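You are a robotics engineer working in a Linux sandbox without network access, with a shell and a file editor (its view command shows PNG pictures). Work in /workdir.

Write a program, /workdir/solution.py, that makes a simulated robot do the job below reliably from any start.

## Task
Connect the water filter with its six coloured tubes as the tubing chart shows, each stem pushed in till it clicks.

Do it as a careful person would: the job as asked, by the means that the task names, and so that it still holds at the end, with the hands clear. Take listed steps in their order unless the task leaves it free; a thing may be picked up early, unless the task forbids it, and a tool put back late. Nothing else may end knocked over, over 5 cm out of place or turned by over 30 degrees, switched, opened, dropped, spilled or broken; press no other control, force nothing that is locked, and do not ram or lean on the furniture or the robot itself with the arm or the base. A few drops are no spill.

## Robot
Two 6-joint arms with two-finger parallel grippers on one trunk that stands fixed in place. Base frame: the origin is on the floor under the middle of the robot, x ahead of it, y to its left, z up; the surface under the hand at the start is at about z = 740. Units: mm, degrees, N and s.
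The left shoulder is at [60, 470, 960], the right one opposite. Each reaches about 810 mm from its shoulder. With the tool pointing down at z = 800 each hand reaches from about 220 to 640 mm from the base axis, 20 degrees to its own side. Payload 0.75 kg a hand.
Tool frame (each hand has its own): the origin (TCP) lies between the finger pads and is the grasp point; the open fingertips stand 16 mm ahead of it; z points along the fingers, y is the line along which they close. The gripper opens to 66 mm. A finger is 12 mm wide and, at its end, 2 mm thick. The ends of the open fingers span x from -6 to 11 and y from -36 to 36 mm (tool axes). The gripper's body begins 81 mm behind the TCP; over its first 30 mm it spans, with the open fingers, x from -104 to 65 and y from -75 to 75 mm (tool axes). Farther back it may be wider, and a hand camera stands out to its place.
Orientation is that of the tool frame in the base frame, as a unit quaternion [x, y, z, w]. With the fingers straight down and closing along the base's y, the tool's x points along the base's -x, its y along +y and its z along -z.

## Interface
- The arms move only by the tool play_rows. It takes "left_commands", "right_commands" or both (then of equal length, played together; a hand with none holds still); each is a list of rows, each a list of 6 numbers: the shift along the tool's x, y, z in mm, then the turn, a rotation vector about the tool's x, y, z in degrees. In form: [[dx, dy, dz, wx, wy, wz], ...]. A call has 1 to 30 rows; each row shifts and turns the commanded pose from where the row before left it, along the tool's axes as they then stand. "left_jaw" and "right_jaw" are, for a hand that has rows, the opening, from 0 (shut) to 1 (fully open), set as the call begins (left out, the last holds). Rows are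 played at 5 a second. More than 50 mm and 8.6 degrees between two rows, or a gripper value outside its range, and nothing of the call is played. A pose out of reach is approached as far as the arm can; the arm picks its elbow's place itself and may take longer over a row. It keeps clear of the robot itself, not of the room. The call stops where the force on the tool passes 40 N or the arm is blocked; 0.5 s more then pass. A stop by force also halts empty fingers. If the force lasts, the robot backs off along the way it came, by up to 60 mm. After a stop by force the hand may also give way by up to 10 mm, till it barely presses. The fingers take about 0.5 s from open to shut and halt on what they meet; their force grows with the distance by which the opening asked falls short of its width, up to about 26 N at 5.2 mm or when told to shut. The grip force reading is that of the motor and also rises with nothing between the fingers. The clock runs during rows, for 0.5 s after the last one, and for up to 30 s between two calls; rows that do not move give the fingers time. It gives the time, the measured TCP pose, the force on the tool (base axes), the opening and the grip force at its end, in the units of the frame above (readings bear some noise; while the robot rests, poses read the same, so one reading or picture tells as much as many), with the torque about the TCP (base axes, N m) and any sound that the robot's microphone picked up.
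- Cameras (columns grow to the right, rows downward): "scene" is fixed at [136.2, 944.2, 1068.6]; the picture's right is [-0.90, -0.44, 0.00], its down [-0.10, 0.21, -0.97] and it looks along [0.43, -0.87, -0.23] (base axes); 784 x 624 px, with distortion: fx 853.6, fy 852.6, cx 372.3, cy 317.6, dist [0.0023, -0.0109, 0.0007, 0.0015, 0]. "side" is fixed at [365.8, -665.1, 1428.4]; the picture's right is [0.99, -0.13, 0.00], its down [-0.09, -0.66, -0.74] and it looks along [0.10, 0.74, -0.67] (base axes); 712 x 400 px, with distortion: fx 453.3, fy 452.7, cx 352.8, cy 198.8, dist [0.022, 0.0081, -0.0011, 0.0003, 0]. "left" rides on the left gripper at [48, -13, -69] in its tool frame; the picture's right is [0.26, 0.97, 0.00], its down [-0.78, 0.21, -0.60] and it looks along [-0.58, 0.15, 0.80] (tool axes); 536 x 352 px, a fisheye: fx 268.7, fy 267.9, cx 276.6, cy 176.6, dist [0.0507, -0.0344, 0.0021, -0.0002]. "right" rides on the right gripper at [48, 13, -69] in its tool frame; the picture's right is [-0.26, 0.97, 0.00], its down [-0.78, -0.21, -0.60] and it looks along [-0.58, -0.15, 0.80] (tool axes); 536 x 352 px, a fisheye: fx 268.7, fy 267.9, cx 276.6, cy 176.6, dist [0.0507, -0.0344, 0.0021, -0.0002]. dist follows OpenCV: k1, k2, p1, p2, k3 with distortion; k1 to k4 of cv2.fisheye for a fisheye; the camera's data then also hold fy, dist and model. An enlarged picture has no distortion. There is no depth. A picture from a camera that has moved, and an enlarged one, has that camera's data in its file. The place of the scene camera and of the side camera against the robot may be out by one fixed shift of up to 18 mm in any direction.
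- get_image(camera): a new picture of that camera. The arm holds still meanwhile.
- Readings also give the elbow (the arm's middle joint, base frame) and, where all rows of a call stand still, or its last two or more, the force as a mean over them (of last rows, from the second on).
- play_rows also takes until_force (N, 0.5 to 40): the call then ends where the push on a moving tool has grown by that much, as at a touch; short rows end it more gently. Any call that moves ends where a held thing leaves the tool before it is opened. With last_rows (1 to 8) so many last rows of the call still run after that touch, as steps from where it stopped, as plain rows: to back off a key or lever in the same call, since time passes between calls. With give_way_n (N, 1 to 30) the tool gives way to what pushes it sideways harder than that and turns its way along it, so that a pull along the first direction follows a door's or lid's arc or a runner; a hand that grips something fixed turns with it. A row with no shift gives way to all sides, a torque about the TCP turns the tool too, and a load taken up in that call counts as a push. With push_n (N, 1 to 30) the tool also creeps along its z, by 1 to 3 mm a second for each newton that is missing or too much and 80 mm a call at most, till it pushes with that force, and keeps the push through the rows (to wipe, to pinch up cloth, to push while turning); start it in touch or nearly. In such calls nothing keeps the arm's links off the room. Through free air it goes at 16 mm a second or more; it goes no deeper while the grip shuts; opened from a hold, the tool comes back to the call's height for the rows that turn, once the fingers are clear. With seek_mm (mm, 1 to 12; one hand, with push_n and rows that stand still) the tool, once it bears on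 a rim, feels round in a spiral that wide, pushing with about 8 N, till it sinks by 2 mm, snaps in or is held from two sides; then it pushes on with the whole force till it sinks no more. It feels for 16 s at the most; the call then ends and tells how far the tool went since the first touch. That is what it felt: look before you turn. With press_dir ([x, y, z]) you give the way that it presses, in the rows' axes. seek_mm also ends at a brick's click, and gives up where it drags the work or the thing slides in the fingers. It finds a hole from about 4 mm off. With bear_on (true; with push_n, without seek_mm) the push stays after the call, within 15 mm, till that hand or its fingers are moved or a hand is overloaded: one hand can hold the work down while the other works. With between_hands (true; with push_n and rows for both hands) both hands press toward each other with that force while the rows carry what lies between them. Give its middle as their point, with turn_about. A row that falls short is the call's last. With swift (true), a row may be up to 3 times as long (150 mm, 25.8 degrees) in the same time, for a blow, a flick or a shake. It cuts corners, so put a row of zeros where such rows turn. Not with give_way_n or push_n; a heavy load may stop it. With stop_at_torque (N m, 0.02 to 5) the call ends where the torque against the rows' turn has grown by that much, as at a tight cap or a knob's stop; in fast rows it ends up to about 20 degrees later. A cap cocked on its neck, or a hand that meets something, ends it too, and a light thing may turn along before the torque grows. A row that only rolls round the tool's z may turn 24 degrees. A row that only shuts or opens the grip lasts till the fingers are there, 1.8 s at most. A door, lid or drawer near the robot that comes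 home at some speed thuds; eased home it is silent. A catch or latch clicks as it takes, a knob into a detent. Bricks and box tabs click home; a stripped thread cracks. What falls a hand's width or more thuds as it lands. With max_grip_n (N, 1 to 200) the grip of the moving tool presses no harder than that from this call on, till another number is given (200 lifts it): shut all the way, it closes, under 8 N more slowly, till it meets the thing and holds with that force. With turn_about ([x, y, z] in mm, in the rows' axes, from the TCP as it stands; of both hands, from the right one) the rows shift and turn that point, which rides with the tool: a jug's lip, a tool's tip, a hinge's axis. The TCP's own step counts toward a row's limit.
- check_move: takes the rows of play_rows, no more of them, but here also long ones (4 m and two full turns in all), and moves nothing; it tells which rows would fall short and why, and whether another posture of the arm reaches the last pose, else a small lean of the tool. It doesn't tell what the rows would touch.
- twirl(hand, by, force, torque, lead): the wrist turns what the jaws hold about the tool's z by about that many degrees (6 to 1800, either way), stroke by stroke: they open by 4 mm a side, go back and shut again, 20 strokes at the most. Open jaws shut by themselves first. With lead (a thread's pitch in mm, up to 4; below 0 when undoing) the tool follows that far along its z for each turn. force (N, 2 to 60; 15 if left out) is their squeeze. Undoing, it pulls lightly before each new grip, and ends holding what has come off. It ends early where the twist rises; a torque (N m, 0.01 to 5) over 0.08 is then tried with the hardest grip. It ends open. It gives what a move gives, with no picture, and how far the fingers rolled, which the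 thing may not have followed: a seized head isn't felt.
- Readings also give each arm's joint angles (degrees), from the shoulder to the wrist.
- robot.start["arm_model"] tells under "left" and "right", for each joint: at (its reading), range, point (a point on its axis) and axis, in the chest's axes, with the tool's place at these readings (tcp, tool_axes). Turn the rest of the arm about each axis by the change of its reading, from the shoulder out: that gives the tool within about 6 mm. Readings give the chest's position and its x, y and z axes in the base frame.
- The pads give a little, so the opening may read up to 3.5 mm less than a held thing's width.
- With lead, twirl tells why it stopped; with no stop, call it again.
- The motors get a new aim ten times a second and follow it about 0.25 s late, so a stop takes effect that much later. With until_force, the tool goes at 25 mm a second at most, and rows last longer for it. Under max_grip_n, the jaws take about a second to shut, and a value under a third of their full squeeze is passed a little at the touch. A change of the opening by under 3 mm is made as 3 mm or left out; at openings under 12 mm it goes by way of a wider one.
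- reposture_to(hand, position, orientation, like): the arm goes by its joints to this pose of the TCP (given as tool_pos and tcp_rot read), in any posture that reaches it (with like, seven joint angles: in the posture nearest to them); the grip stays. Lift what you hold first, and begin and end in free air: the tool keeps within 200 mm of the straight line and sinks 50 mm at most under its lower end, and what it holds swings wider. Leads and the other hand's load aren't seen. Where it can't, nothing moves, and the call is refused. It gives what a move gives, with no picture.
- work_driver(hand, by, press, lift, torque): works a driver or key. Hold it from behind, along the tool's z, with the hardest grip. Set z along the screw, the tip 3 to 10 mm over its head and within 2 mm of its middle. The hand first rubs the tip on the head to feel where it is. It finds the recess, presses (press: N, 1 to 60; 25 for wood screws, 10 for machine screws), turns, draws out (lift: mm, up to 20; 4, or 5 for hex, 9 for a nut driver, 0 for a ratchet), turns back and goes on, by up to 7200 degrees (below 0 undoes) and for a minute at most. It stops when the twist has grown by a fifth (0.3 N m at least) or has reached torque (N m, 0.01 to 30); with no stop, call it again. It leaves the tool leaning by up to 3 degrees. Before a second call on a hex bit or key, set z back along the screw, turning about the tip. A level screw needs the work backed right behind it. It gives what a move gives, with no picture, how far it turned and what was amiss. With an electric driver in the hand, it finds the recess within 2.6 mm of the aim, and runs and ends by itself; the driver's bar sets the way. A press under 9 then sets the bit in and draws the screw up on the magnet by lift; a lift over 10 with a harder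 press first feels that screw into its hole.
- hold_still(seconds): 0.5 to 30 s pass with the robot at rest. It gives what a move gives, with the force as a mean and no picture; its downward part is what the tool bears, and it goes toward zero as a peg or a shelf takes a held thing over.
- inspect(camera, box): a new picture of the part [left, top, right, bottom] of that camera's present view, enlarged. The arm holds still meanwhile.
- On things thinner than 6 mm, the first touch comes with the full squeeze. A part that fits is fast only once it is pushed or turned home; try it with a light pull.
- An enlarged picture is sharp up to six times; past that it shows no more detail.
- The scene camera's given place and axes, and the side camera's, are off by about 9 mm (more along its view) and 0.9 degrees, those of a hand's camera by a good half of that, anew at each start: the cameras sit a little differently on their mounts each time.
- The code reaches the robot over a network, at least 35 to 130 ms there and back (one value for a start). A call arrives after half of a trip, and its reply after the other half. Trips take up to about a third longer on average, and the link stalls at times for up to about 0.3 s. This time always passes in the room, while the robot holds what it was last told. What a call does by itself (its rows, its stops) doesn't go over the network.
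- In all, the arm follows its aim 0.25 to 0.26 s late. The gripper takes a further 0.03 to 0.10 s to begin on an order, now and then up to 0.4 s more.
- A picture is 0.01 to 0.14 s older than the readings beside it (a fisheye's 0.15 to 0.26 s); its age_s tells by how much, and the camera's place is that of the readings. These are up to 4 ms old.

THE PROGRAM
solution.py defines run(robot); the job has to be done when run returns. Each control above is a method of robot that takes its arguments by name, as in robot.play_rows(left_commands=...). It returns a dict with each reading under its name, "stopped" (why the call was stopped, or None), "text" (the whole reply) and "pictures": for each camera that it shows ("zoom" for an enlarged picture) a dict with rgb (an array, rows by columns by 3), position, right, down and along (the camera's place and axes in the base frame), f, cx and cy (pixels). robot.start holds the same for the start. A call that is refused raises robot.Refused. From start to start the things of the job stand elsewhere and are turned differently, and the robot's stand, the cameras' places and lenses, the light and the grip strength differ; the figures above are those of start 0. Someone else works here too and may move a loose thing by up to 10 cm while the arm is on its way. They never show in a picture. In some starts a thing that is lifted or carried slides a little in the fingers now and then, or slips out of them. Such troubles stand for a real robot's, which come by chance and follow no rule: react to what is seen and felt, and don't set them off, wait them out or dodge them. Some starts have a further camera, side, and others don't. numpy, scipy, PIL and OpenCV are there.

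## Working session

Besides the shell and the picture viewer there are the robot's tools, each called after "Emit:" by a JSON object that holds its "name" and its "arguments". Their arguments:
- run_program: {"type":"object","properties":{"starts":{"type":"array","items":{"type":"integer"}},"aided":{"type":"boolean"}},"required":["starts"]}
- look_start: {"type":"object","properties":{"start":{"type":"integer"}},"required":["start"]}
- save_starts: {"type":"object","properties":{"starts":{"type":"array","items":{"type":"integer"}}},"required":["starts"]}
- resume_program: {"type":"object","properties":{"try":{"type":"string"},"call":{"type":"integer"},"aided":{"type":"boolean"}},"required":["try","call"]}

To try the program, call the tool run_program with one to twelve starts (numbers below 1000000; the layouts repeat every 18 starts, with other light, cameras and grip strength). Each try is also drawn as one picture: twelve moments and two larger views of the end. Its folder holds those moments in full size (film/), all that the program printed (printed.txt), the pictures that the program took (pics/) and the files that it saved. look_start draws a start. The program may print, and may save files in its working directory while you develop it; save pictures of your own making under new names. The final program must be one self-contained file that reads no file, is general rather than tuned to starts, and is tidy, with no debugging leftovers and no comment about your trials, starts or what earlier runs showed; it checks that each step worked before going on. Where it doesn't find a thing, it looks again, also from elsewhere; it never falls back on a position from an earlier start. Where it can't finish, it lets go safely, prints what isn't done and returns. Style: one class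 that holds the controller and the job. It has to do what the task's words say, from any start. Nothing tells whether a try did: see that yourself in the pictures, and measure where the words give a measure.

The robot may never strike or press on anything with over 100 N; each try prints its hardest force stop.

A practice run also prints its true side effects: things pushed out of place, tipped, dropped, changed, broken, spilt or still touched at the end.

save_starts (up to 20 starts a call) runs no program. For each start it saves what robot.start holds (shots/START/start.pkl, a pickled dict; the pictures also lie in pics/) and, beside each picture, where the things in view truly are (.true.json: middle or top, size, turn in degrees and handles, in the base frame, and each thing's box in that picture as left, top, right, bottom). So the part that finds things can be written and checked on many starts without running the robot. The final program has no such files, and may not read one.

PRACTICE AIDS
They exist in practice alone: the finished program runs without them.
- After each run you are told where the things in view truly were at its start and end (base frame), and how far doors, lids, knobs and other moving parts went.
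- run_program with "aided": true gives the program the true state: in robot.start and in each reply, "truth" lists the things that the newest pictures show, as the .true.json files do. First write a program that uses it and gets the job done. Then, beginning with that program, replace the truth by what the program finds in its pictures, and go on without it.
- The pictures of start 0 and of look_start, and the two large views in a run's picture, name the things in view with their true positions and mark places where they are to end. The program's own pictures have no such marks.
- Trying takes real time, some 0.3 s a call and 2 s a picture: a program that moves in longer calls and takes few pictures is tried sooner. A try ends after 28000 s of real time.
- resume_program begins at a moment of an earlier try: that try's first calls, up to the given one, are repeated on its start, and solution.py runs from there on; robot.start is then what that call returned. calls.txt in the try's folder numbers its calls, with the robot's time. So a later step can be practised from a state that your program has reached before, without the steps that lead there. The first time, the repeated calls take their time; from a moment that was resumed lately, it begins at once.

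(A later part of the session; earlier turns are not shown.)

```bash
cd /workdir && cat src/1head.py src/2arm.py src/3cam.py
```

```text
"""Connects the water filter's six tubes to their ports, guided by the two hand cameras."""
from collections import Counter, namedtuple
from itertools import product

import cv2
import numpy as np
from scipy.optimize import least_squares
from scipy.sparse.csgraph import connected_components
from scipy.spatial import cKDTree
from scipy.spatial.transform import Rotation

HANDS = ('left', 'right')
SIDE = {'left': 1, 'right': -1}
JOINTS = [0, 1, 3, 4, 5, 6]
FULL_OPENING = 66.0
ARM_LENGTH = 606.0
STAND = 1129.0  # the least sum of x and z at which the gripper's body clears the edge of the robot's stand
CARRY_HEIGHT = 85.0
MOST_STEPS = 45

# Degrees by which a joint rests off its command after turning up or down, and their growth per mm of reach.
LAGS = np.array([[-0.17, -0.4, -0.05, -0.1, -0.1, -0.1], [0.17, 0.28, 0.68, 0.2, 0.15, 0.2]])
LAG_GROWTH = np.array([[0, 0.00135, 0, 0, 0, 0], [0, 0.0046, 0, 0, 0, 0]])
SAG = np.array([0, 0.0025, 0.0003, 0, 0, 0])  # degrees per mm of reach
STIFFNESS = np.array([2500, 2900, 3700, 1300, 2300, 300])  # N mm per degree

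# The grip's axes are the tool's with x forward and z up toward the wrist.
FLIP = np.diag([-1.0, 1.0, -1.0, 1.0])

# The board frame: origin on the table under the supply port, x into the ports, y to the left, z up.
PORT_HEIGHT = 45.0
PORTS = np.array([[0.0, -along, PORT_HEIGHT] for along in (0, 85, 135, 205, 255, 325, 375, 425, 505, 590, 640)])
TANK = np.array([0.0, -745.0, PORT_HEIGHT])
TABLE = np.array([[-345.0, -850, 0], [-8, 232, 0]])  # the part in front of the board
RING_EDGES = ((8.5, 1.0), (5.5, -1.0), (4.0, 0.5))
CHART = {'yellow': (10,), 'blue': (6, 9), 'black': (7, 8), 'green': (4, 5), 'white': (2, 3), 'red': (0, 1)}
# Ports are served from right to left, but the black tube comes before the blue one, whose loop surrounds it,
# and begins with the port that is harder to reach.
ORDER = (10, 7, 8, 9, 6, 5, 4, 3, 2, 1, 0)
# Loose tubes wait side by side in that order, so that none is dragged over another or ends up under a loop.
LANES = {'red': 135, 'white': 0, 'green': -150, 'blue': -305, 'black': -470}
WAITING_X = -80.0
LEGS = {'red': 150, 'white': 150, 'green': 150, 'blue': 178, 'black': 150}  # from the middle of the bend to a plug
# A survey takes a picture at each station of a row, given by the x it aims at and the hand's lean.
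FRONT_ROW, BACK_ROW = (-105, 5), (-215, -12)
STATIONS = np.arange(150, -700, -140)
BOARD_GUESS = np.array([520.0, 370.0, 740.0])

# A plug is given by the middle of its body and its yaw and pitch; lengths run from there toward the stem's tip.
BODY_RADIUS, BODY_END, STEM_RADIUS, STEM_END = 7.5, 12.0, 3.12, 28.0
GRIP_POINT = np.array([0.0, 0.0, 11.0])
FINGER_ROOM = 34.5  # from the stem's tip back to the fingers' middle at the blocks' top, for the stem to go home

# Offsets of the aim, sideways and upward, for successive approaches to a port, and the forces that follow.
AIMS = ((0, 0.4), (0, 0.6), (0, 1.2), (0, -0.3), (0.8, 0.6), (-0.8, 0.6), (0, 2.0), (0, -1.1))
PUSHES = (1, 2, 3, 5, 7, 9, 12, 17, 22, 27, 32)

# How far each part of a hand's calibration may be out: board shift and turn, joints, tool shift and turn.
CALIBRATION_SPREAD = np.r_[150, 200, 5, np.radians([0.3, 0.3, 4]), np.radians([1, 1, 2, 2]),
                           2, 2, 2, np.radians([0.8, 0.8, 4])]

# Lean and roll are the hand's angles about the thing held; shift is how far ahead of its middle it is gripped.
# With an entry, the fingers come down that much farther ahead and slide back, pushing aside what hangs over it.
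Grip = namedtuple('Grip', 'cost hand lean roll shift opening entry', defaults=[0])


def turn(vector):
    return cv2.Rodrigues(np.asarray(vector, float))[0]


def turn_vector(matrix):
    return Rotation.from_matrix(matrix[:3, :3]).as_rotvec()


def frame(rotation=np.eye(3), position=(0, 0, 0)):
    pose = np.eye(4)
    pose[:3, :3], pose[:3, 3] = rotation, position
    return pose


def carry(pose, points):
    return np.asarray(points) @ pose[:3, :3].T + pose[:3, 3]


def unit(vectors):
    return vectors / np.maximum(np.linalg.norm(vectors, axis=-1, keepdims=True), 1e-9)


def attitude(yaw=0.0, lean=0.0, roll=0.0):
    """Fingers down, leant forward, rolled about the forward line, then turned about the vertical."""
    return Rotation.from_euler('ZXY', [yaw, roll, -lean], degrees=True).as_matrix() @ FLIP[:3, :3]


def ramp(values, low, high):
    return np.clip((values - low) / (high - low), 0, 1)


def heading(yaw, pitch):
    return np.stack([np.cos(yaw) * np.cos(pitch), np.sin(yaw) * np.cos(pitch), np.sin(pitch)], -1)


def project(view, points):
    """Pixels of points given in the camera's axes."""
    return points[..., :2] / np.maximum(points[..., 2:], 1.0) * view['f'] + [view['cx'] - 0.5, view['cy'] - 0.5]


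def sample(image, pixels, outside=0.0):
    flat = pixels.reshape(-1, pixels.shape[-2], 2).astype(np.float32)
    values = cv2.remap(image, flat, None, cv2.INTER_LINEAR, borderValue=(outside,) * 4)
    return values.reshape(pixels.shape[:-1] + image.shape[2:])


def blur(image, width):
    return cv2.GaussianBlur(image, (0, 0), width)


def yaw_of(vector):
    return np.arctan2(vector[1], vector[0])


def evolve(score, start, spread, scales, size=200, rounds=8):
    """The best parameters near start, by differential evolution on ever finer scales."""
    random = np.random.default_rng(0)
    flock = start + spread * random.normal(size=(5 * size, len(spread)))
    flock[0] = start
    for scale in scales:
        values = score(flock, scale)
        for _ in range(rounds):
            order = np.argsort(-values)[:size]
            flock, values = flock[order], values[order]
            leader, one, other = (flock[random.integers(n, size=size)] for n in (size // 5, size, size))
            trials = leader + random.uniform(0.2, 0.9, (size, 1)) * (one - other)
            flock, values = np.vstack([flock, trials]), np.r_[values, score(trials, scale)]
    return flock[values.argmax()], values.max()


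class FilterPlumber:
    def __init__(self, robot):
        self.robot = robot
        self.reading = robot.start
        self.arm = {hand: self.read_arm(hand) for hand in HANDS}
        self.aim = {hand: self.read_pose(hand) for hand in HANDS}
        self.lens = {hand: robot.start['pictures'][hand] for hand in HANDS}
        self.mount = {hand: self.read_mount(hand) for hand in HANDS}
        self.calibration = {hand: np.zeros(len(CALIBRATION_SPREAD)) for hand in HANDS}
        self.sightings = {hand: [] for hand in HANDS}
        self.rising = {hand: np.ones(6, bool) for hand in HANDS}
        self.extra_lag = {hand: np.zeros(6) for hand in HANDS}
        self.wood = {}
        self.active = None
        self.tubes = {}
        self.plugs = {}
        self.doubts = []
        self.seated = set()
        self.setbacks = Counter()
        self.clicked = False

    # ---------------------------------------------------------------- arm model

    def read_arm(self, hand):
        model = self.robot.start['arm_model'][hand]
        chest = frame(np.array(self.reading['chest axes']).T, self.reading['chest position'])
        tool = frame(Rotation.from_matrix(np.array(model['tool_axes']).T).as_matrix(), model['tcp'])
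        return dict(at=np.radians(model['at'])[JOINTS], range=np.radians(model['range'])[JOINTS],
                    point=carry(chest, model['point'])[JOINTS],
                    axis=unit(np.array(model['axis'])[JOINTS] @ chest[:3, :3].T), tool=chest @ tool)

    def read_pose(self, hand):
        return frame(Rotation.from_quat(self.reading[hand + '_tcp_rot']).as_matrix(), self.reading[hand + '_tool_pos'])

    def read_mount(self, hand):
        lens = self.lens[hand]
        axes = Rotation.from_matrix(np.array([lens['right'], lens['down'], lens['along']]).T).as_matrix()
        return np.linalg.inv(self.read_pose(hand)) @ frame(axes, lens['position'])

    def forward(self, hand, angles):
        """The tool's pose and Jacobian at these joint angles."""
        arm, pose, axes, points = self.arm[hand], np.eye(4), [], []
        for axis, point, change in zip(arm['axis'], arm['point'], angles - arm['at']):
            axes.append(pose[:3, :3] @ axis)
            points.append(carry(pose, point))
            rotation = turn(axis * change)
            pose = pose @ frame(rotation, point - rotation @ point)
        pose = pose @ arm['tool']
        return pose, np.vstack([np.cross(axes, pose[:3, 3] - np.array(points)).T, np.array(axes).T])

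    def inverse(self, hand, goal):
        """Joint angles for a pose, elbow up and wrist unflipped, or None where it is out of reach."""
        offset = goal[:3, 3] - 200 * goal[:3, 2] - self.arm[hand]['point'][0]
        bearing = np.arctan2(offset[1], offset[0])
        angles = np.array([bearing, 0.6, 1.3, 0.0, 1.0, bearing])
        for _ in range(40):
            pose, jacobian = self.forward(hand, angles)
            miss = np.r_[goal[:3, 3] - pose[:3, 3], turn_vector(goal[:3, :3] @ pose[:3, :3].T)]
            change = np.linalg.lstsq(jacobian, miss, rcond=None)[0]
            angles = angles + change * min(1.0, 0.4 / (abs(change).max() + 1e-12))
            angles[[2, 4]] = np.maximum(angles[[2, 4]], 0.05)
            if abs(change).max() < 1e-6:
                low, high = self.arm[hand]['range'].T
                return angles if ((angles > low) & (angles < high)).all() else None
        return None

    # ---------------------------------------------------------------- motion

    def play(self, hand, goal, opening=None, step=30.0, least=2, rest=1, **options):
        """Moves the commanded pose straight to goal. False if the robot stopped on the way."""
        if opening is not None:
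            options[hand + '_jaw'] = float(min(1.0, opening / FULL_OPENING))
        start = pose = self.aim[hand]
        shift, twist = goal[:3, 3] - start[:3, 3], turn_vector(start[:3, :3].T @ goal[:3, :3])
        count = int(np.ceil(max(least, np.linalg.norm(shift) / step, np.degrees(np.linalg.norm(twist)) / 6)))
        rows = []
        for part in np.arange(1, count + 1) / count:
            row = np.linalg.inv(pose) @ frame(start[:3, :3] @ turn(twist * part), start[:3, 3] + shift * part)
            rows.append([*row[:3, 3].round(1), *np.degrees(turn_vector(row)).round(2)])  # as finely as the robot takes them
            pose = pose @ frame(turn(np.radians(rows[-1][3:])), rows[-1][:3])
        rows += [[0.0] * 6] * rest
        for first in range(0, len(rows), 30):
            commands = {hand + '_commands': np.array(rows[first:first + 30]).tolist()}
            self.reading = self.robot.play_rows(**commands, **options)
            self.clicked |= any(word in self.reading['text'] for word in ('snap', 'click'))
            if self.reading['stopped']:
                self.aim[hand] = self.holding_aim(hand)
                return False
        self.aim[hand] = pose
        return True

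    def repose(self, hand, goal):
        """Goes to a pose by the joints, which also makes the commanded pose known again after a stop."""
        angles = self.inverse(hand, goal)
        options = {} if angles is None else {'like': np.insert(np.degrees(angles), 2, 0).tolist()}
        orientation = Rotation.from_matrix(goal[:3, :3]).as_quat().tolist()
        try:
            self.reading = self.robot.reposture_to(hand=hand, position=goal[:3, 3].tolist(), orientation=orientation, **options)
            self.aim[hand], self.extra_lag[hand] = goal, np.zeros(6)
        except self.robot.Refused:
            self.play(hand, goal)

    def where(self, hand):
        """The tool's pose in the board frame."""
        angles = np.radians(self.reading[hand + '_joint angles'])[JOINTS]
        return self.true_pose(hand, self.read_pose(hand), self.forward(hand, angles)[1])

    def angles_for(self, hand, goal):
        """The joint readings that put the tool at this pose in the board frame, or None."""
        read, jacobian = np.eye(4), np.zeros((6, 6))
        for _ in range(3):
            read = read @ np.linalg.inv(self.true_pose(hand, read, jacobian)) @ goal
            read = read @ np.linalg.inv(self.true_pose(hand, read, jacobian)) @ goal
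            angles = self.inverse(hand, read)
            if angles is None:
                return None
            jacobian = self.forward(hand, angles)[1]
        return angles

    def go(self, hand, goal, push=None, **options):
        """Moves the tool to a pose in the board frame, allowing for the joints' lag and for a push at the grip."""
        angles = self.angles_for(hand, goal)
        if angles is None:
            return False
        before = self.inverse(hand, self.read_pose(hand))
        if push is None and before is not None:
            self.rising[hand] = np.where(abs(angles - before) > np.radians(0.25), angles > before, self.rising[hand])
        pose, jacobian = self.forward(hand, angles)
        lag = np.where(self.rising[hand], *(LAGS + LAG_GROWTH * abs(jacobian[2, 1]))) + self.extra_lag[hand]
        if push is not None:
            lag -= np.r_[push, np.cross(pose[:3, :3] @ GRIP_POINT, push)] @ jacobian / STIFFNESS
        finished = self.play(hand, self.forward(hand, angles - np.radians(lag))[0], **options)
        after = self.inverse(hand, self.read_pose(hand))
        if finished and push is None and after is not None:
            self.extra_lag[hand] = np.clip(self.extra_lag[hand] + 0.45 * np.degrees(after - angles), -1.5, 1.5)
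        return finished

    def holding_aim(self, hand):
        """The command under which the hand stays where it is, neither pushing nor pulling."""
        angles = np.radians(self.reading[hand + '_joint angles'])[JOINTS]
        pose, jacobian = self.forward(hand, angles)
        lifted = self.forward(hand, angles - np.radians(SAG * abs(jacobian[2, 1])))[0]
        return self.read_pose(hand) @ np.linalg.inv(pose) @ lifted

    def grip(self, hand, force=200):
        """Shuts the fingers; gives the width of what they hold."""
        self.play(hand, self.aim[hand], 0, rest=5, max_grip_n=force)
        return self.reading[hand + '_gripper_width']

    def park(self, hand):
        self.repose(hand, frame(attitude(), (300, SIDE[hand] * 430, 1020)))

    def use(self, hand):
        """Gets the other hand out of the way."""
        if self.active not in (None, hand):
            self.park(self.active)
        self.active = hand

    # ---------------------------------------------------------------- cameras

    def look(self, hand, point, size, shade=0.45):
        """An enlarged picture, size pixels of the camera's view wide, around a point given in the tool's axes."""
        lens, ray = self.lens[hand], unit(carry(np.linalg.inv(self.mount[hand]), point))
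        middle = np.array([lens['cx'], lens['cy']]) + lens['f'] * np.arccos(ray[2]) * unit(ray[:2])
        corner = np.clip(middle - size / 2, 0, np.array(lens['rgb'].shape[1::-1]) - size).astype(int).tolist()
        view = dict(self.robot.inspect(camera=hand, box=corner + [edge + size for edge in corner])['pictures']['zoom'])
        view.update(hand=hand, shade=shade, read=self.read_pose(hand), opening=self.reading[hand + '_gripper_width'],
                    jacobian=self.forward(hand, np.radians(self.reading[hand + '_joint angles'])[JOINTS])[1])
        view['log'] = np.log(view['rgb'].astype(np.float32) + 8)
        view['light'] = view['log'].mean(2)
        view['open'] = self.beside_fingers(view)
        return view

    def true_pose(self, hand, read, jacobian, calibration=None):
        """Where in the board frame the tool is when it reads so."""
        board_shift, board_turn, joints, tool_shift, tool_turn = np.split(
            self.calibration[hand] if calibration is None else calibration, [3, 6, 10, 13])
        twist = jacobian[..., 1:5] @ joints
        bent = Rotation.from_rotvec(twist[..., 3:]).as_matrix() @ read[..., :3, :3]
        pose = read.copy()
        pose[..., :3, :3] = turn(board_turn) @ bent @ turn(tool_turn)
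        pose[..., :3, 3] = (read[..., :3, 3] + twist[..., :3] + bent @ tool_shift
                            - BOARD_GUESS - board_shift) @ turn(board_turn).T
        return pose

    def camera(self, view):
        return self.true_pose(view['hand'], view['read'], view['jacobian']) @ self.mount[view['hand']]

    def pixels(self, view, points):
        return project(view, carry(np.linalg.inv(self.camera(view)), points))

    @staticmethod
    def finger_outline(side, opening, length):
        """Corners of a finger's outline as the hand's camera sees it, back to this length from its tip."""
        corners = np.array([[5 + 0.2 * length, 2 + 0.45 * length, 16 - length], [5, 2, 16], [5, 0, 16],
                            [-5, 0, 16], [-5 - 0.35 * length, 0.1 * length, 16 - length]])
        return (corners + [0, opening / 2, 0]) * [1, side, 1]

    def beside_fingers(self, view):
        """1 where the picture shows the room and 0 where it shows the hand's own fingers."""
        mask = np.ones(view['light'].shape, np.float32)
        for side in (1, -1):
            root = np.array([[-40, 10, -60], [-20, 60, -60], [20, 60, -20]]) + [0, view['opening'] / 2, 0]
            outline = np.vstack([self.finger_outline(side, view['opening'], 40), root * [1, side, 1]])
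            corners = project(view, carry(np.linalg.inv(self.mount[view['hand']]), outline))
            cv2.fillPoly(mask, [np.clip(corners, -9000, 9000).astype(np.int32)], 0)
        return cv2.erode(mask, np.ones((9, 9)))

    def in_sight(self, hand, points):
        """By how much points in the tool's axes clear the camera's view of the nearer finger, as it holds a plug."""
        eye, side = self.mount[hand][:3, 3], -SIDE[hand]
        normal = unit(np.cross([5, side * 6.8, 16] - eye, [0.2, 0.1 * side, -1]))
        return (eye - points) @ normal * side * np.sign(normal[1])

    def find_fingers(self, hand, views):
        """Corrects the camera's place on the hand from where it sees the fingertips."""
        mount = self.mount[hand]

        def score(shifts, scale):
            total = 0.0
            for view in views:
                light = blur(view['light'], scale / 2)
                for side in (1, -1):
                    corners = self.finger_outline(side, view['opening'], 15)
                    edges = np.array([np.linspace(a, b, 8)[1:-1] for a, b in zip(corners, corners[1:])])
                    seen = project(view, (edges - mount[:3, 3] - shifts[:, None, None]) @ mount[:3, :3])
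                    along = unit(seen[:, :, -1:] - seen[:, :, :1])
                    outward = side * scale * np.stack([-along[..., 1], along[..., 0]], -1)
                    contrast = sample(light, seen + outward) - sample(light, seen - outward)
                    total = total + np.tanh(contrast).mean(2) @ [0.3, 0.05, 0.35, 0.3]
            return total / (2 * len(views))

        shift, quality = evolve(score, np.zeros(3), np.full(3, 5.0), (12, 5, 1.5))
        if quality > 0.3:
            mount[:3, 3] += shift
        return quality

    # ---------------------------------------------------------------- ports

    def find_rings(self, view, centre, reach, pitch, scale=1.0):
        """Ring-like spots on the plane of the ports near centre, as (support from 0 to 1, point), best first."""
        margin = int(np.ceil(10 * scale / pitch))
        across, up = (np.arange(-n, n + 1) * pitch for n in (np.array(reach) / pitch).astype(int) + margin)
        grid = centre + np.stack(np.broadcast_arrays(0.0, across[None], up[:, None]), -1)
        patch = blur(sample(view['light'], self.pixels(view, grid), np.nan), 0.8)
        slope_up, slope_across = np.nan_to_num(np.gradient(patch, pitch))
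        strength = np.hypot(slope_up, slope_across) + 0.05
        offsets = np.arange(-margin, margin + 1) * pitch
        radius = np.hypot(offsets[None], offsets[:, None]) + 1e-6
        weight = sum(sign * np.exp(-0.5 * ((radius - edge * scale) / (0.6 * pitch)) ** 2) for edge, sign in RING_EDGES)
        weight = weight / abs(weight).sum() / radius
        support = (cv2.filter2D(slope_across / strength, -1, weight * offsets[None])
                   + cv2.filter2D(slope_up / strength, -1, weight * offsets[:, None]))
        peaks = (support == cv2.dilate(support, np.ones((margin, margin)))) & (support > 0.15)
        rings = []
        for row, column in np.argwhere(peaks[margin:-margin, margin:-margin]) + margin:
            lines = support[row, column - 1:column + 2], support[row - 1:row + 2, column]
            finer = [0.5 * (a - c) / (a - 2 * b + c - 1e-9) for a, b, c in lines]
            rings.append((support[row, column], grid[row, column] + np.r_[0, finer] * pitch))
        return sorted(rings, key=lambda ring: -ring[0])

    def note_port(self, view, port, point):
        camera = self.camera(view)
        ray = unit((point - camera[:3, 3]) @ camera[:3, :3])
        self.sightings[view['hand']].append((view['read'], view['jacobian'], PORTS[port], ray))

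    def calibrate(self, hand):
        """Fits the hand's calibration to all its sightings of ports; gives each sighting's miss in mm."""
        reads, jacobians, ports, rays = map(np.array, zip(*self.sightings[hand]))

        def misses(scaled):
            cameras = self.true_pose(hand, reads, jacobians, scaled * CALIBRATION_SPREAD) @ self.mount[hand]
            local = np.einsum('nij,ni->nj', cameras[:, :3, :3], ports - cameras[:, :3, 3])
            return np.cross(local, rays), np.linalg.norm(local, axis=1, keepdims=True)

        def residuals(scaled):
            miss, distance = misses(scaled)
            miss = miss / (0.15 + 0.001 * distance)
            return np.r_[(miss / (1 + (miss ** 2).sum(1, keepdims=True) / 9) ** 0.25).ravel(), scaled]

        scaled = least_squares(residuals, self.calibration[hand] / CALIBRATION_SPREAD).x
        self.calibration[hand] = scaled * CALIBRATION_SPREAD
        return np.linalg.norm(misses(scaled)[0], axis=1)

    @staticmethod
    def match_ports(points):
        """The largest set of these points that is spaced like the row of ports, as {port: point}."""
        best, along = {}, PORTS[:, 1]
        for first in points:
            for second in points[abs(first[1] - points[:, 1] - 80) < 52]:
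                for port in range(len(PORTS) - 1):
                    stretch = (first[1] - second[1]) / (along[port] - along[port + 1])
                    if not 0.6 < stretch < 1.6 or abs(first[2] - second[2]) > 0.2 * (first[1] - second[1]):
                        continue
                    match = {port: first, port + 1: second}
                    for other in sorted(set(range(len(PORTS))) - set(match), key=lambda k: abs(k - port - 0.5)):
                        near = sorted(match, key=lambda k: abs(k - other))[:3]
                        line = np.polyfit(along[near], [match[k] for k in near], 1)
                        distance = np.linalg.norm(points - line[0] * along[other] - line[1], axis=1)
                        if distance.min() < 2 + 0.07 * abs(along[other] - along[near[0]]):
                            match[other] = points[distance.argmin()]
                    best = max(best, match, key=len)
        return best

    def find_board(self, views):
        """Gives the hand its first calibration from pictures of the row of ports, all taken from one place."""
        view = views[0]
        centre = np.array([0.0, self.camera(view)[1, 3], PORT_HEIGHT])
        rings = sorted((ring for part in views for scale in (0.75, 0.87, 1.0, 1.15, 1.32)
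                        for ring in self.find_rings(part, centre, (520, 100), 0.7, scale)[:12]), key=lambda r: -r[0])
        points = []
        for support, point in rings:
            if support > 0.4 and all(np.linalg.norm(point - other) > 8 for other in points):
                points.append(point)
        match = self.match_ports(np.array(points[:25]).reshape(-1, 3))
        if len(match) >= 7:
            for port, point in match.items():
                self.note_port(view, port, point)
            if np.median(self.calibrate(view['hand'])) < 1.0:
                return True
        self.sightings[view['hand']].clear()
        self.calibration[view['hand']][:] = 0
        return False

    def sight_ports(self, view, reach, ports=range(len(PORTS))):
        """Refines the hand's calibration with the open ports that this picture shows."""
        camera, count = self.camera(view), 0
        for port in ports:
            ray = PORTS[port] - camera[:3, 3]
            distance = np.linalg.norm(ray)
            if ray[0] > 0.35 * distance and distance < 1.4 * view['f']:
                rings = self.find_rings(view, PORTS[port], (reach, reach), np.clip(distance / view['f'], 0.25, 0.5))
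                if rings and rings[0][0] > 0.5:
                    self.note_port(view, port, rings[0][1])
                    count += 1
        if count:
            self.calibrate(view['hand'])
        return count
```

```bash
cd /workdir && cat src/4plug.py src/5job.py
```

```text
    # ---------------------------------------------------------------- plugs

    def learn_wood(self, views):
        """Takes the table's colour as the measure for a camera's brightness and colour cast."""
        x, y = np.meshgrid(np.arange(-250, -30, 3), np.arange(-700, 100, 3))
        colours = []
        for view in views:
            pixels = self.pixels(view, np.stack([x, y, 0 * x], -1))
            colours.append(sample(view['log'], pixels)[sample(view['open'], pixels) > 0.99])
        self.wood[views[0]['hand']] = np.median(np.vstack(colours), axis=0)

    def likeness(self, view, colour, window=...):
        """For each pixel of a picture, or of a window in it, how much it looks like this tube."""
        if colour not in view:
            red, green, blue = np.moveaxis(blur(view['log'], 0.8) - self.wood[view['hand']], -1, 0)
            light, warm, cool = (red + green + blue) / 3 + view['shade'], red - green + 0.22, blue - green - 0.42
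            plain = ramp(warm, -0.3, -0.15) * ramp(warm, 0.45, 0.25) * ramp(cool, 0.4, 0.25)
            maps = dict(
                red=ramp(warm, 0.45, 0.7) * ramp(cool, -0.8, -0.6),
                green=ramp(warm, -0.03, -0.25) * ramp(cool, -0.05, -0.25),
                blue=ramp(cool, 0.15, 0.35),
                yellow=ramp(cool, -0.72, -0.98) * ramp(warm, -0.1, 0.05) * ramp(warm, 0.7, 0.55),
                black=ramp(light, -0.2, -0.55) * plain * ramp(cool, -0.43 - 0.15 * view['shade'], -0.28) * ramp(cool, 0.26, 0.14),
                white=ramp(cool, -0.34, -0.2) * ramp(light, -0.25, 0.0) * plain)
            view.update({kind: (255 * values).astype(np.uint8) for kind, values in maps.items()})
        return view[colour][window] / np.float32(255)

    def tube_mask(self, view, colour):
        """The pixels of a tube's colour in a survey; for black and white, without wide areas and thin gleams or fringes."""
        mask = self.likeness(view, colour) * view['open']
        if colour not in ('black', 'white'):
            return mask
        middle = self.camera(view)[1, 3]
        corners = np.clip([[0, 1, 0], [0, -1, 0], [-1, -1, 0], [-1, 1, 0]] * np.array([500, 450, 0]) + [0, middle, 0], *TABLE)
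        table = cv2.fillPoly(np.zeros_like(mask), [self.pixels(view, corners).astype(np.int32)], 1)
        if colour == 'black':
            mask = np.maximum(mask, cv2.erode(cv2.dilate(mask, np.ones((3, 3))), np.ones((3, 3))))
        rivals = self.likeness(view, 'blue') + self.likeness(view, 'black') * (colour == 'white')
        thick = cv2.dilate(cv2.erode(mask, np.ones((4, 4)), anchor=(1, 1)), np.ones((4, 4)), anchor=(2, 2))
        wide = cv2.dilate(blur(mask, 20), np.ones((35, 35)))
        return np.where(cv2.dilate(rivals, np.ones((9, 9))) > 0.5, thick, mask) * table * ramp(wide, 0.7, 0.6)

    def trace_tube(self, views, colour):
        """Points in space on a tube and its plugs: each pixel of its colour, at the height on which the views agree."""
        heights = np.arange(3.0, 110, 3)
        masks = [self.tube_mask(view, colour) for view in views]
        layers = [np.dstack([blur(mask, 2), view['open']]) for view, mask in zip(views, masks)]
        cloud = [np.zeros((0, 3))]
        for view, mask in zip(views, masks):
            camera = self.camera(view)
            pixels = 2 * np.argwhere(mask[::2, ::2] > 0.5)[:, ::-1] - [view['cx'] - 0.5, view['cy'] - 0.5]
            rays = np.c_[pixels / view['f'], np.ones(len(pixels))] @ camera[:3, :3].T
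            points = camera[:3, 3] + rays[:, None] * ((heights - camera[2, 3]) / rays[:, 2:])[..., None]
            points = points[(points[:, -1, 0] < 0) & (points[:, 0, 0] > TABLE[0, 0] - 60)][:3000]
            if not len(points):
                continue
            votes = sum(sample(layer, self.pixels(other, points))
                        for other, layer in zip(views, layers) if other is not view) + np.zeros(points.shape[:2] + (2,))
            tree = cKDTree(points[:, 0])
            near = tree.sparse_distance_matrix(tree, 16, output_type='coo_matrix')
            near.data = np.exp(-near.data ** 2 / 60)
            company = near @ np.ones(len(points))
            agreed, seen = (near @ votes[..., k] / company[:, None] for k in (0, 1))
            agreement = (agreed + 0.06) / (seen + 0.2) - 0.0015 * heights
            points = points[np.arange(len(points)), agreement.argmax(1)]
            cloud.append(points[(agreement.max(1) > 0.25) & (company > 8) & (points[:, 0] < -11)])
        cloud = np.vstack(cloud)
        return cloud[np.unique((cloud / [1.5, 1.5, 6]).round(), axis=0, return_index=True)[1]]

    @staticmethod
    def attached(cloud, anchors):
        """The part of a cloud that hangs together with any of these points or, without any, its largest part."""
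        tree = cKDTree(np.vstack([*anchors, cloud])[:, :2])
        labels = connected_components(tree.sparse_distance_matrix(tree, 20, output_type='coo_matrix'), directed=False)[1]
        return cloud[np.isin(labels[len(anchors):], labels[:len(anchors)] if anchors else np.bincount(labels, minlength=1).argmax())]

    def lies_across(self, views, upper, lower):
        """How much of one tube is seen with another coming out on both its sides, as where it lies on that one."""
        points = self.tubes[upper][cKDTree(self.tubes[lower][:, :2]).query(self.tubes[upper][:, :2])[0] < 8]
        offsets = np.multiply.outer([7, 12], heading(np.radians(np.arange(0, 180, 15)), np.zeros(12))).reshape(-1, 3)
        count = 0.0
        for view in views if len(points) else ():
            above, below = (ramp(blur(self.tube_mask(view, colour), 2), 0.6, 0.8) for colour in (upper, lower))
            one, other = (sample(below, self.pixels(view, points[:, None] + side * offsets)) for side in (1, -1))
            count += (sample(above, self.pixels(view, points[:, None])) * one * other).max(1).sum()
        return count

    @staticmethod
    def spot_plugs(cloud, colour):
        """The parts of a tube's cloud that are shaped like a plug, as (likeness, rough pose), best first."""
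        squash = np.array([1, 1, 0.15])
        tree = cKDTree(cloud * squash)

        def filled(centres, offsets):
            places = centres.reshape((-1,) + (1,) * (offsets.ndim - 1) + (3,)) + offsets
            return (tree.query(places * squash, distance_upper_bound=2.2)[0] < 2.2).mean(-1)

        yaws = np.radians(np.arange(-180, 180, 10))
        ahead, aside = heading(yaws, 0 * yaws), heading(yaws + np.pi / 2, 0 * yaws)
        centres = cloud[filled(cloud, 6.5 * ahead[::3]) > 0.6]
        centres = centres[np.unique((centres / [2.5, 2.5, 12]).round(), axis=0, return_index=True)[1]]

        def zone(lengths, widths):
            return filled(centres, np.stack([a * ahead + b * aside for a in lengths for b in widths], 1))

        match = (zone((-9, -3, 3, 9), (-7, 7)) + 0.3 * zone((-20, -28, -36), (0,)) - 0.5 * zone((-6, 6), (-13, 13))
                 - 0.4 * zone((-20, 19), (-7.5, 7.5)) - 0.3 * zone((35, 40) if colour == 'white' else (19, 26), (0,)))
        plugs = []
        for index in np.argsort(-match, axis=None)[:(match > 0.6).sum()]:
            centre, yaw = centres[index // len(yaws)], yaws[index % len(yaws)]
            if all(np.linalg.norm(centre - plug[:3]) > 12 or np.cos(yaw - plug[3]) < -0.5 for _, plug in plugs):
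                plugs.append((match.flat[index], np.r_[centre[:2], max(centre[2], BODY_RADIUS), yaw, 0]))
        return plugs[:6]

    def leads_into(self, colour, port):
        """Whether the last survey shows this tube running up to the port."""
        return (abs(self.tubes[colour] - PORTS[port] - [-45, 0, -2]) < [15, 9, 14]).all(1).sum() > 30

    def find_plugs(self, views, colour):
        """The plugs of a tube that these views show, as (belief, pose), best first."""
        stuck = {port: np.r_[PORTS[port] - [17, 0, 0], 0, 0] for port in CHART[colour] if self.leads_into(colour, port)}
        roughs = [(likeness, rough) for likeness, rough in self.spot_plugs(self.tubes[colour], colour)
                  if all(np.linalg.norm(rough[:3] - plug[:3]) > 25 for plug in stuck.values())]
        roughs += [(1.0, plug) for port, plug in stuck.items() if port not in self.seated]
        found = []
        for likeness, rough in roughs:
            ends = rough[:3] + np.outer([-BODY_END, 0, BODY_END], heading(*rough[3:]))
            showing = [view for view in views if sample(view['open'], self.pixels(view, ends)).min() > 0.5]
            showing = sorted(showing, key=lambda view: abs(self.camera(view)[1, 3] - rough[1]))[:3]
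            if showing and (TABLE[0, :2] < rough[:2]).all() and rough[1] < TABLE[1, 1] + 25:
                spread = np.array([2.5, 2, 3 if len(showing) > 1 else 0.5, 0.15, 0.06 if rough[2] < 13 else 0.2])
                plug, fit = self.fit_plug(showing, [self.camera(view) for view in showing], colour, rough, spread)
                along, aside, _ = ((self.tubes[colour] - plug[:3]) @ turn([0, 0, plug[3]])).T
                fan = (abs(np.hypot(along, aside) - 42) < 5) & (abs(aside) < 25)
                tail = min(1, (fan & (along < 0)).sum() / 10) - min(1, (fan & (along > 0)).sum() / 10)
                doubts = sum(kind == colour and np.linalg.norm(place - plug[:3]) < 15 for kind, place in self.doubts)
                found.append((fit + 0.4 * (likeness - 1) + 0.2 * (tail - 1) - 0.1 * doubts, plug))
        found.sort(key=lambda entry: -entry[0])
        return [(belief, plug) for k, (belief, plug) in enumerate(found)
                if belief > 0.3 and all(np.linalg.norm(plug[:3] - other[:3]) > 13 for _, other in found[:k])]

    @staticmethod
    def plug_outline(plugs, eye, grown):
        """Points on the outlines of plugs seen from eye, grown by some mm: body sides and ends, stem sides and tip."""
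        middle, axis = plugs[:, None, :3], heading(plugs[:, 3], plugs[:, 4])[:, None]
        sight = unit(middle + BODY_END * axis - eye)
        aside = unit(np.cross(axis, sight))
        slant = (axis * sight).sum(-1, keepdims=True)
        steep = np.sqrt(np.maximum(1 - slant ** 2, 0.05))
        upward = np.sign(slant) * np.cross(axis, aside)

        def sides(first, last, radius):
            steps = first + (last - first) * np.linspace(0, 1, 8)[:, None]
            return np.concatenate([middle + steps * axis + side * (radius + grown) * aside for side in (1, -1)], 1)

        def end(at, radius, degrees):
            angles = np.radians(degrees)[:, None]
            rim = np.sin(angles) * (radius + grown) * aside + np.sign(at) * np.cos(angles) * radius * upward
            return middle + (at + np.sign(at) * grown * np.cos(angles) / steep) * axis + rim

        hidden = np.clip(BODY_END + 7 * np.maximum(slant, 0) / steep + 1, 0, STEM_END - 2)
        return (sides(-BODY_END + 2, BODY_END - 2, BODY_RADIUS),
                end(-BODY_END + 0.9, BODY_RADIUS - 0.2, [-75, -65, -55, -45, 45, 55, 65, 75]),
                end(BODY_END - 0.3, BODY_RADIUS - 0.25, np.linspace(-70, 70, 12)),
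                sides(hidden, STEM_END - 1, STEM_RADIUS),
                end(STEM_END - 0.8, STEM_RADIUS, np.linspace(-70, 70, 10)))

    def patch(self, view, camera, colour, plug, scale, held):
        """The part of a picture around a plug, blurred to a scale in mm, as (that scale, corner, colours, log picture)."""
        zoom = view['f'] / np.linalg.norm(plug[:3] - camera[:3, 3])
        scale = max(scale, 1.3 / zoom)
        middle = project(view, carry(np.linalg.inv(camera), plug[:3]))
        corner = np.clip(middle - 50 * zoom, 0, len(view['log']) - 20).astype(int)
        window = tuple(slice(edge, edge + int(100 * zoom) + 20) for edge in corner[::-1])
        kinds = np.dstack([self.likeness(view, kind, window) * (1 if held else view['open'][window]) for kind in (colour, 'white')])
        return scale, corner, blur(kinds, 0.5 * scale * zoom), blur(view['log'][window], 0.5 * scale * zoom)

    def fit_plug(self, views, cameras, colour, start, spread, held=False):
        """The plug's pose that best explains the pictures, and how well it does so, from 0 to 1."""
        shares, scales = (0.25, 0.15, 0.2, 0.2, 0.2), (1.6, 0.7, 0.2)
        if not held and start[0] + STEM_END * np.cos(start[3]) > -10:  # the stem is in a port or lost against the blocks
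            stuck = self.port_of(colour, start) is not None
            shares, spread = (0.45, 0.3, 0.25, 0, 0), np.array([3, 0.7, 0.4, 0.02, 0.02]) if stuck else spread * [1, 1, 1, 1, 0.1]
        outline = self.plug_outline(start[None], cameras[0][:3, 3], 0)
        sizes = [part.shape[1] for part in outline]
        weights, on_stem = np.repeat(np.divide(shares, sizes), sizes), np.repeat([False] * 3 + [True] * 2, sizes)
        if held:
            weights = weights * (self.in_sight(views[0]['hand'], carry(FLIP, np.concatenate(outline, 1)[0])) > 0)
        patches = {scale: [self.patch(view, camera, colour, start, scale, held) for view, camera in zip(views, cameras)]
                   for scale in scales}

        def score(plugs, scale):
            total = 0.0
            for view, camera, (width, corner, kinds, log) in zip(views, cameras, patches[scale]):
                eye = camera[:3, 3]
                parts = [self.plug_outline(plugs, eye, grown) for grown in (-width, width)]
                inner, outer = (project(view, (np.concatenate(part, 1) - eye) @ camera[:3, :3]) - corner for part in parts)
                within, without = sample(kinds, inner), sample(kinds, outer)
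                step = sample(log, inner) - sample(log, outer)
                step = abs(step.mean(-1)) + 2 * abs(step[..., 2] - step[..., 0])
                edge = step / (step + 0.25)
                body = within[..., 0] * (edge + 1 - without[..., 0]) / 2
                stem = within[..., 1] * edge * (1 if colour == 'white' else 1 - without[..., 0])
                total = total + np.where(on_stem, stem, body) @ weights / weights.sum()
            return total / len(views) - 0.004 * (((plugs - start) / spread) ** 2).sum(1)

        return evolve(score, start, spread, scales, size=100)

    # ---------------------------------------------------------------- getting to know the scene

    def easy_pose(self, hand, point, ahead, yaw, lean, rolls=range(0, 50, 5), elbow=55):
        """The pose with point this far ahead of the tool, rolled no more than it takes to keep the elbow bent."""
        for roll in rolls:
            rotation = attitude(yaw, lean, -SIDE[hand] * roll)
            pose = frame(rotation, point - rotation @ ahead)
            angles = self.angles_for(hand, pose)
            if angles is not None and np.degrees(angles[2]) >= elbow:
                return pose
        return None

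    def get_bearings(self, hand):
        """Calibrates a hand's camera against its fingers and against the row of ports."""
        side = SIDE[hand]
        self.use(hand)
        for x, y in ((300, 330), (280, 200), (330, 450)):
            views = []
            for opening in (30, FULL_OPENING):
                self.play(hand, frame(attitude(), (x - opening, side * y, 940)), opening, least=4)
                views.append(self.look(hand, (0, 0, 12), 160 + 2 * opening))
            if self.find_fingers(hand, views) > 0.3:
                break
        else:
            return False
        for x, y, z in ((330, 100, 920), (360, 180, 900), (300, 30, 950), (330, 260, 920)):
            self.play(hand, frame(attitude(0, 42), (x, side * y, z)))
            if self.find_board([self.look(hand, (-20, aside, 200), 230) for aside in (-190, 0, 190)]):
                break
        else:
            return False
        own = [port for port in range(len(PORTS)) if side * (PORTS[port, 1] + BOARD_GUESS[1] + self.calibration[hand][1]) > -60]
        near, far = own[::side][0], own[::side][-1]
        for port, ahead, yaw, lean in ((far, 150, 20, 30), (far, 80, 0, 20), (own[len(own) // 2], 110, -25, 10),
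                                       (own[len(own) // 2], 160, 15, 40), (near, 150, -30, 20), (near, 80, 0, 15)):
            point = np.array([-0.45 * ahead, 0, ahead])
            pose = self.easy_pose(hand, PORTS[port], point, -side * yaw, lean)
            if pose is not None and self.go(hand, pose):
                self.sight_ports(self.look(hand, point, 260), 14)
        return True

    def base_origin(self, hand):
        """Where the origin of the base frame lies in the board frame."""
        return -(BOARD_GUESS + self.calibration[hand][:3]) @ turn(self.calibration[hand][3:6]).T

    def survey(self, x, lean):
        """Pictures the table from above, and finds the tubes and their plugs in the pictures."""
        views, ahead = [], np.array([-68, 0, 366])
        for hand in HANDS[::-1] if self.active == 'right' else HANDS:
            for y in STATIONS[::-SIDE[hand]]:
                if (y > self.base_origin('left')[1]) == (hand == 'left'):
                    pose = self.easy_pose(hand, np.array([x, y, 0]), ahead, 0, lean, elbow=45)
                    self.use(hand)
                    if pose is not None and self.go(hand, pose, opening=FULL_OPENING):
                        views.append(self.look(hand, ahead, 265, shade=0.0))
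            own = [view for view in views if view['hand'] == hand]
            if own and hand not in self.wood:
                self.learn_wood(own)
        self.find_tubes(views)
        return views

    def find_tubes(self, views):
        """Traces each tube, finds its plugs, and drops what doesn't hang together with them."""
        for colour, ports in CHART.items():
            self.tubes[colour] = self.trace_tube(views, colour)
            self.plugs[colour] = self.find_plugs(views, colour)
            anchors = [plug[:3] for _, plug in self.plugs[colour][:len(ports)]]
            anchors += [PORTS[port] - [35, 0, 0] for port in self.seated.intersection(ports)]
            self.tubes[colour] = self.attached(self.tubes[colour], anchors)
```

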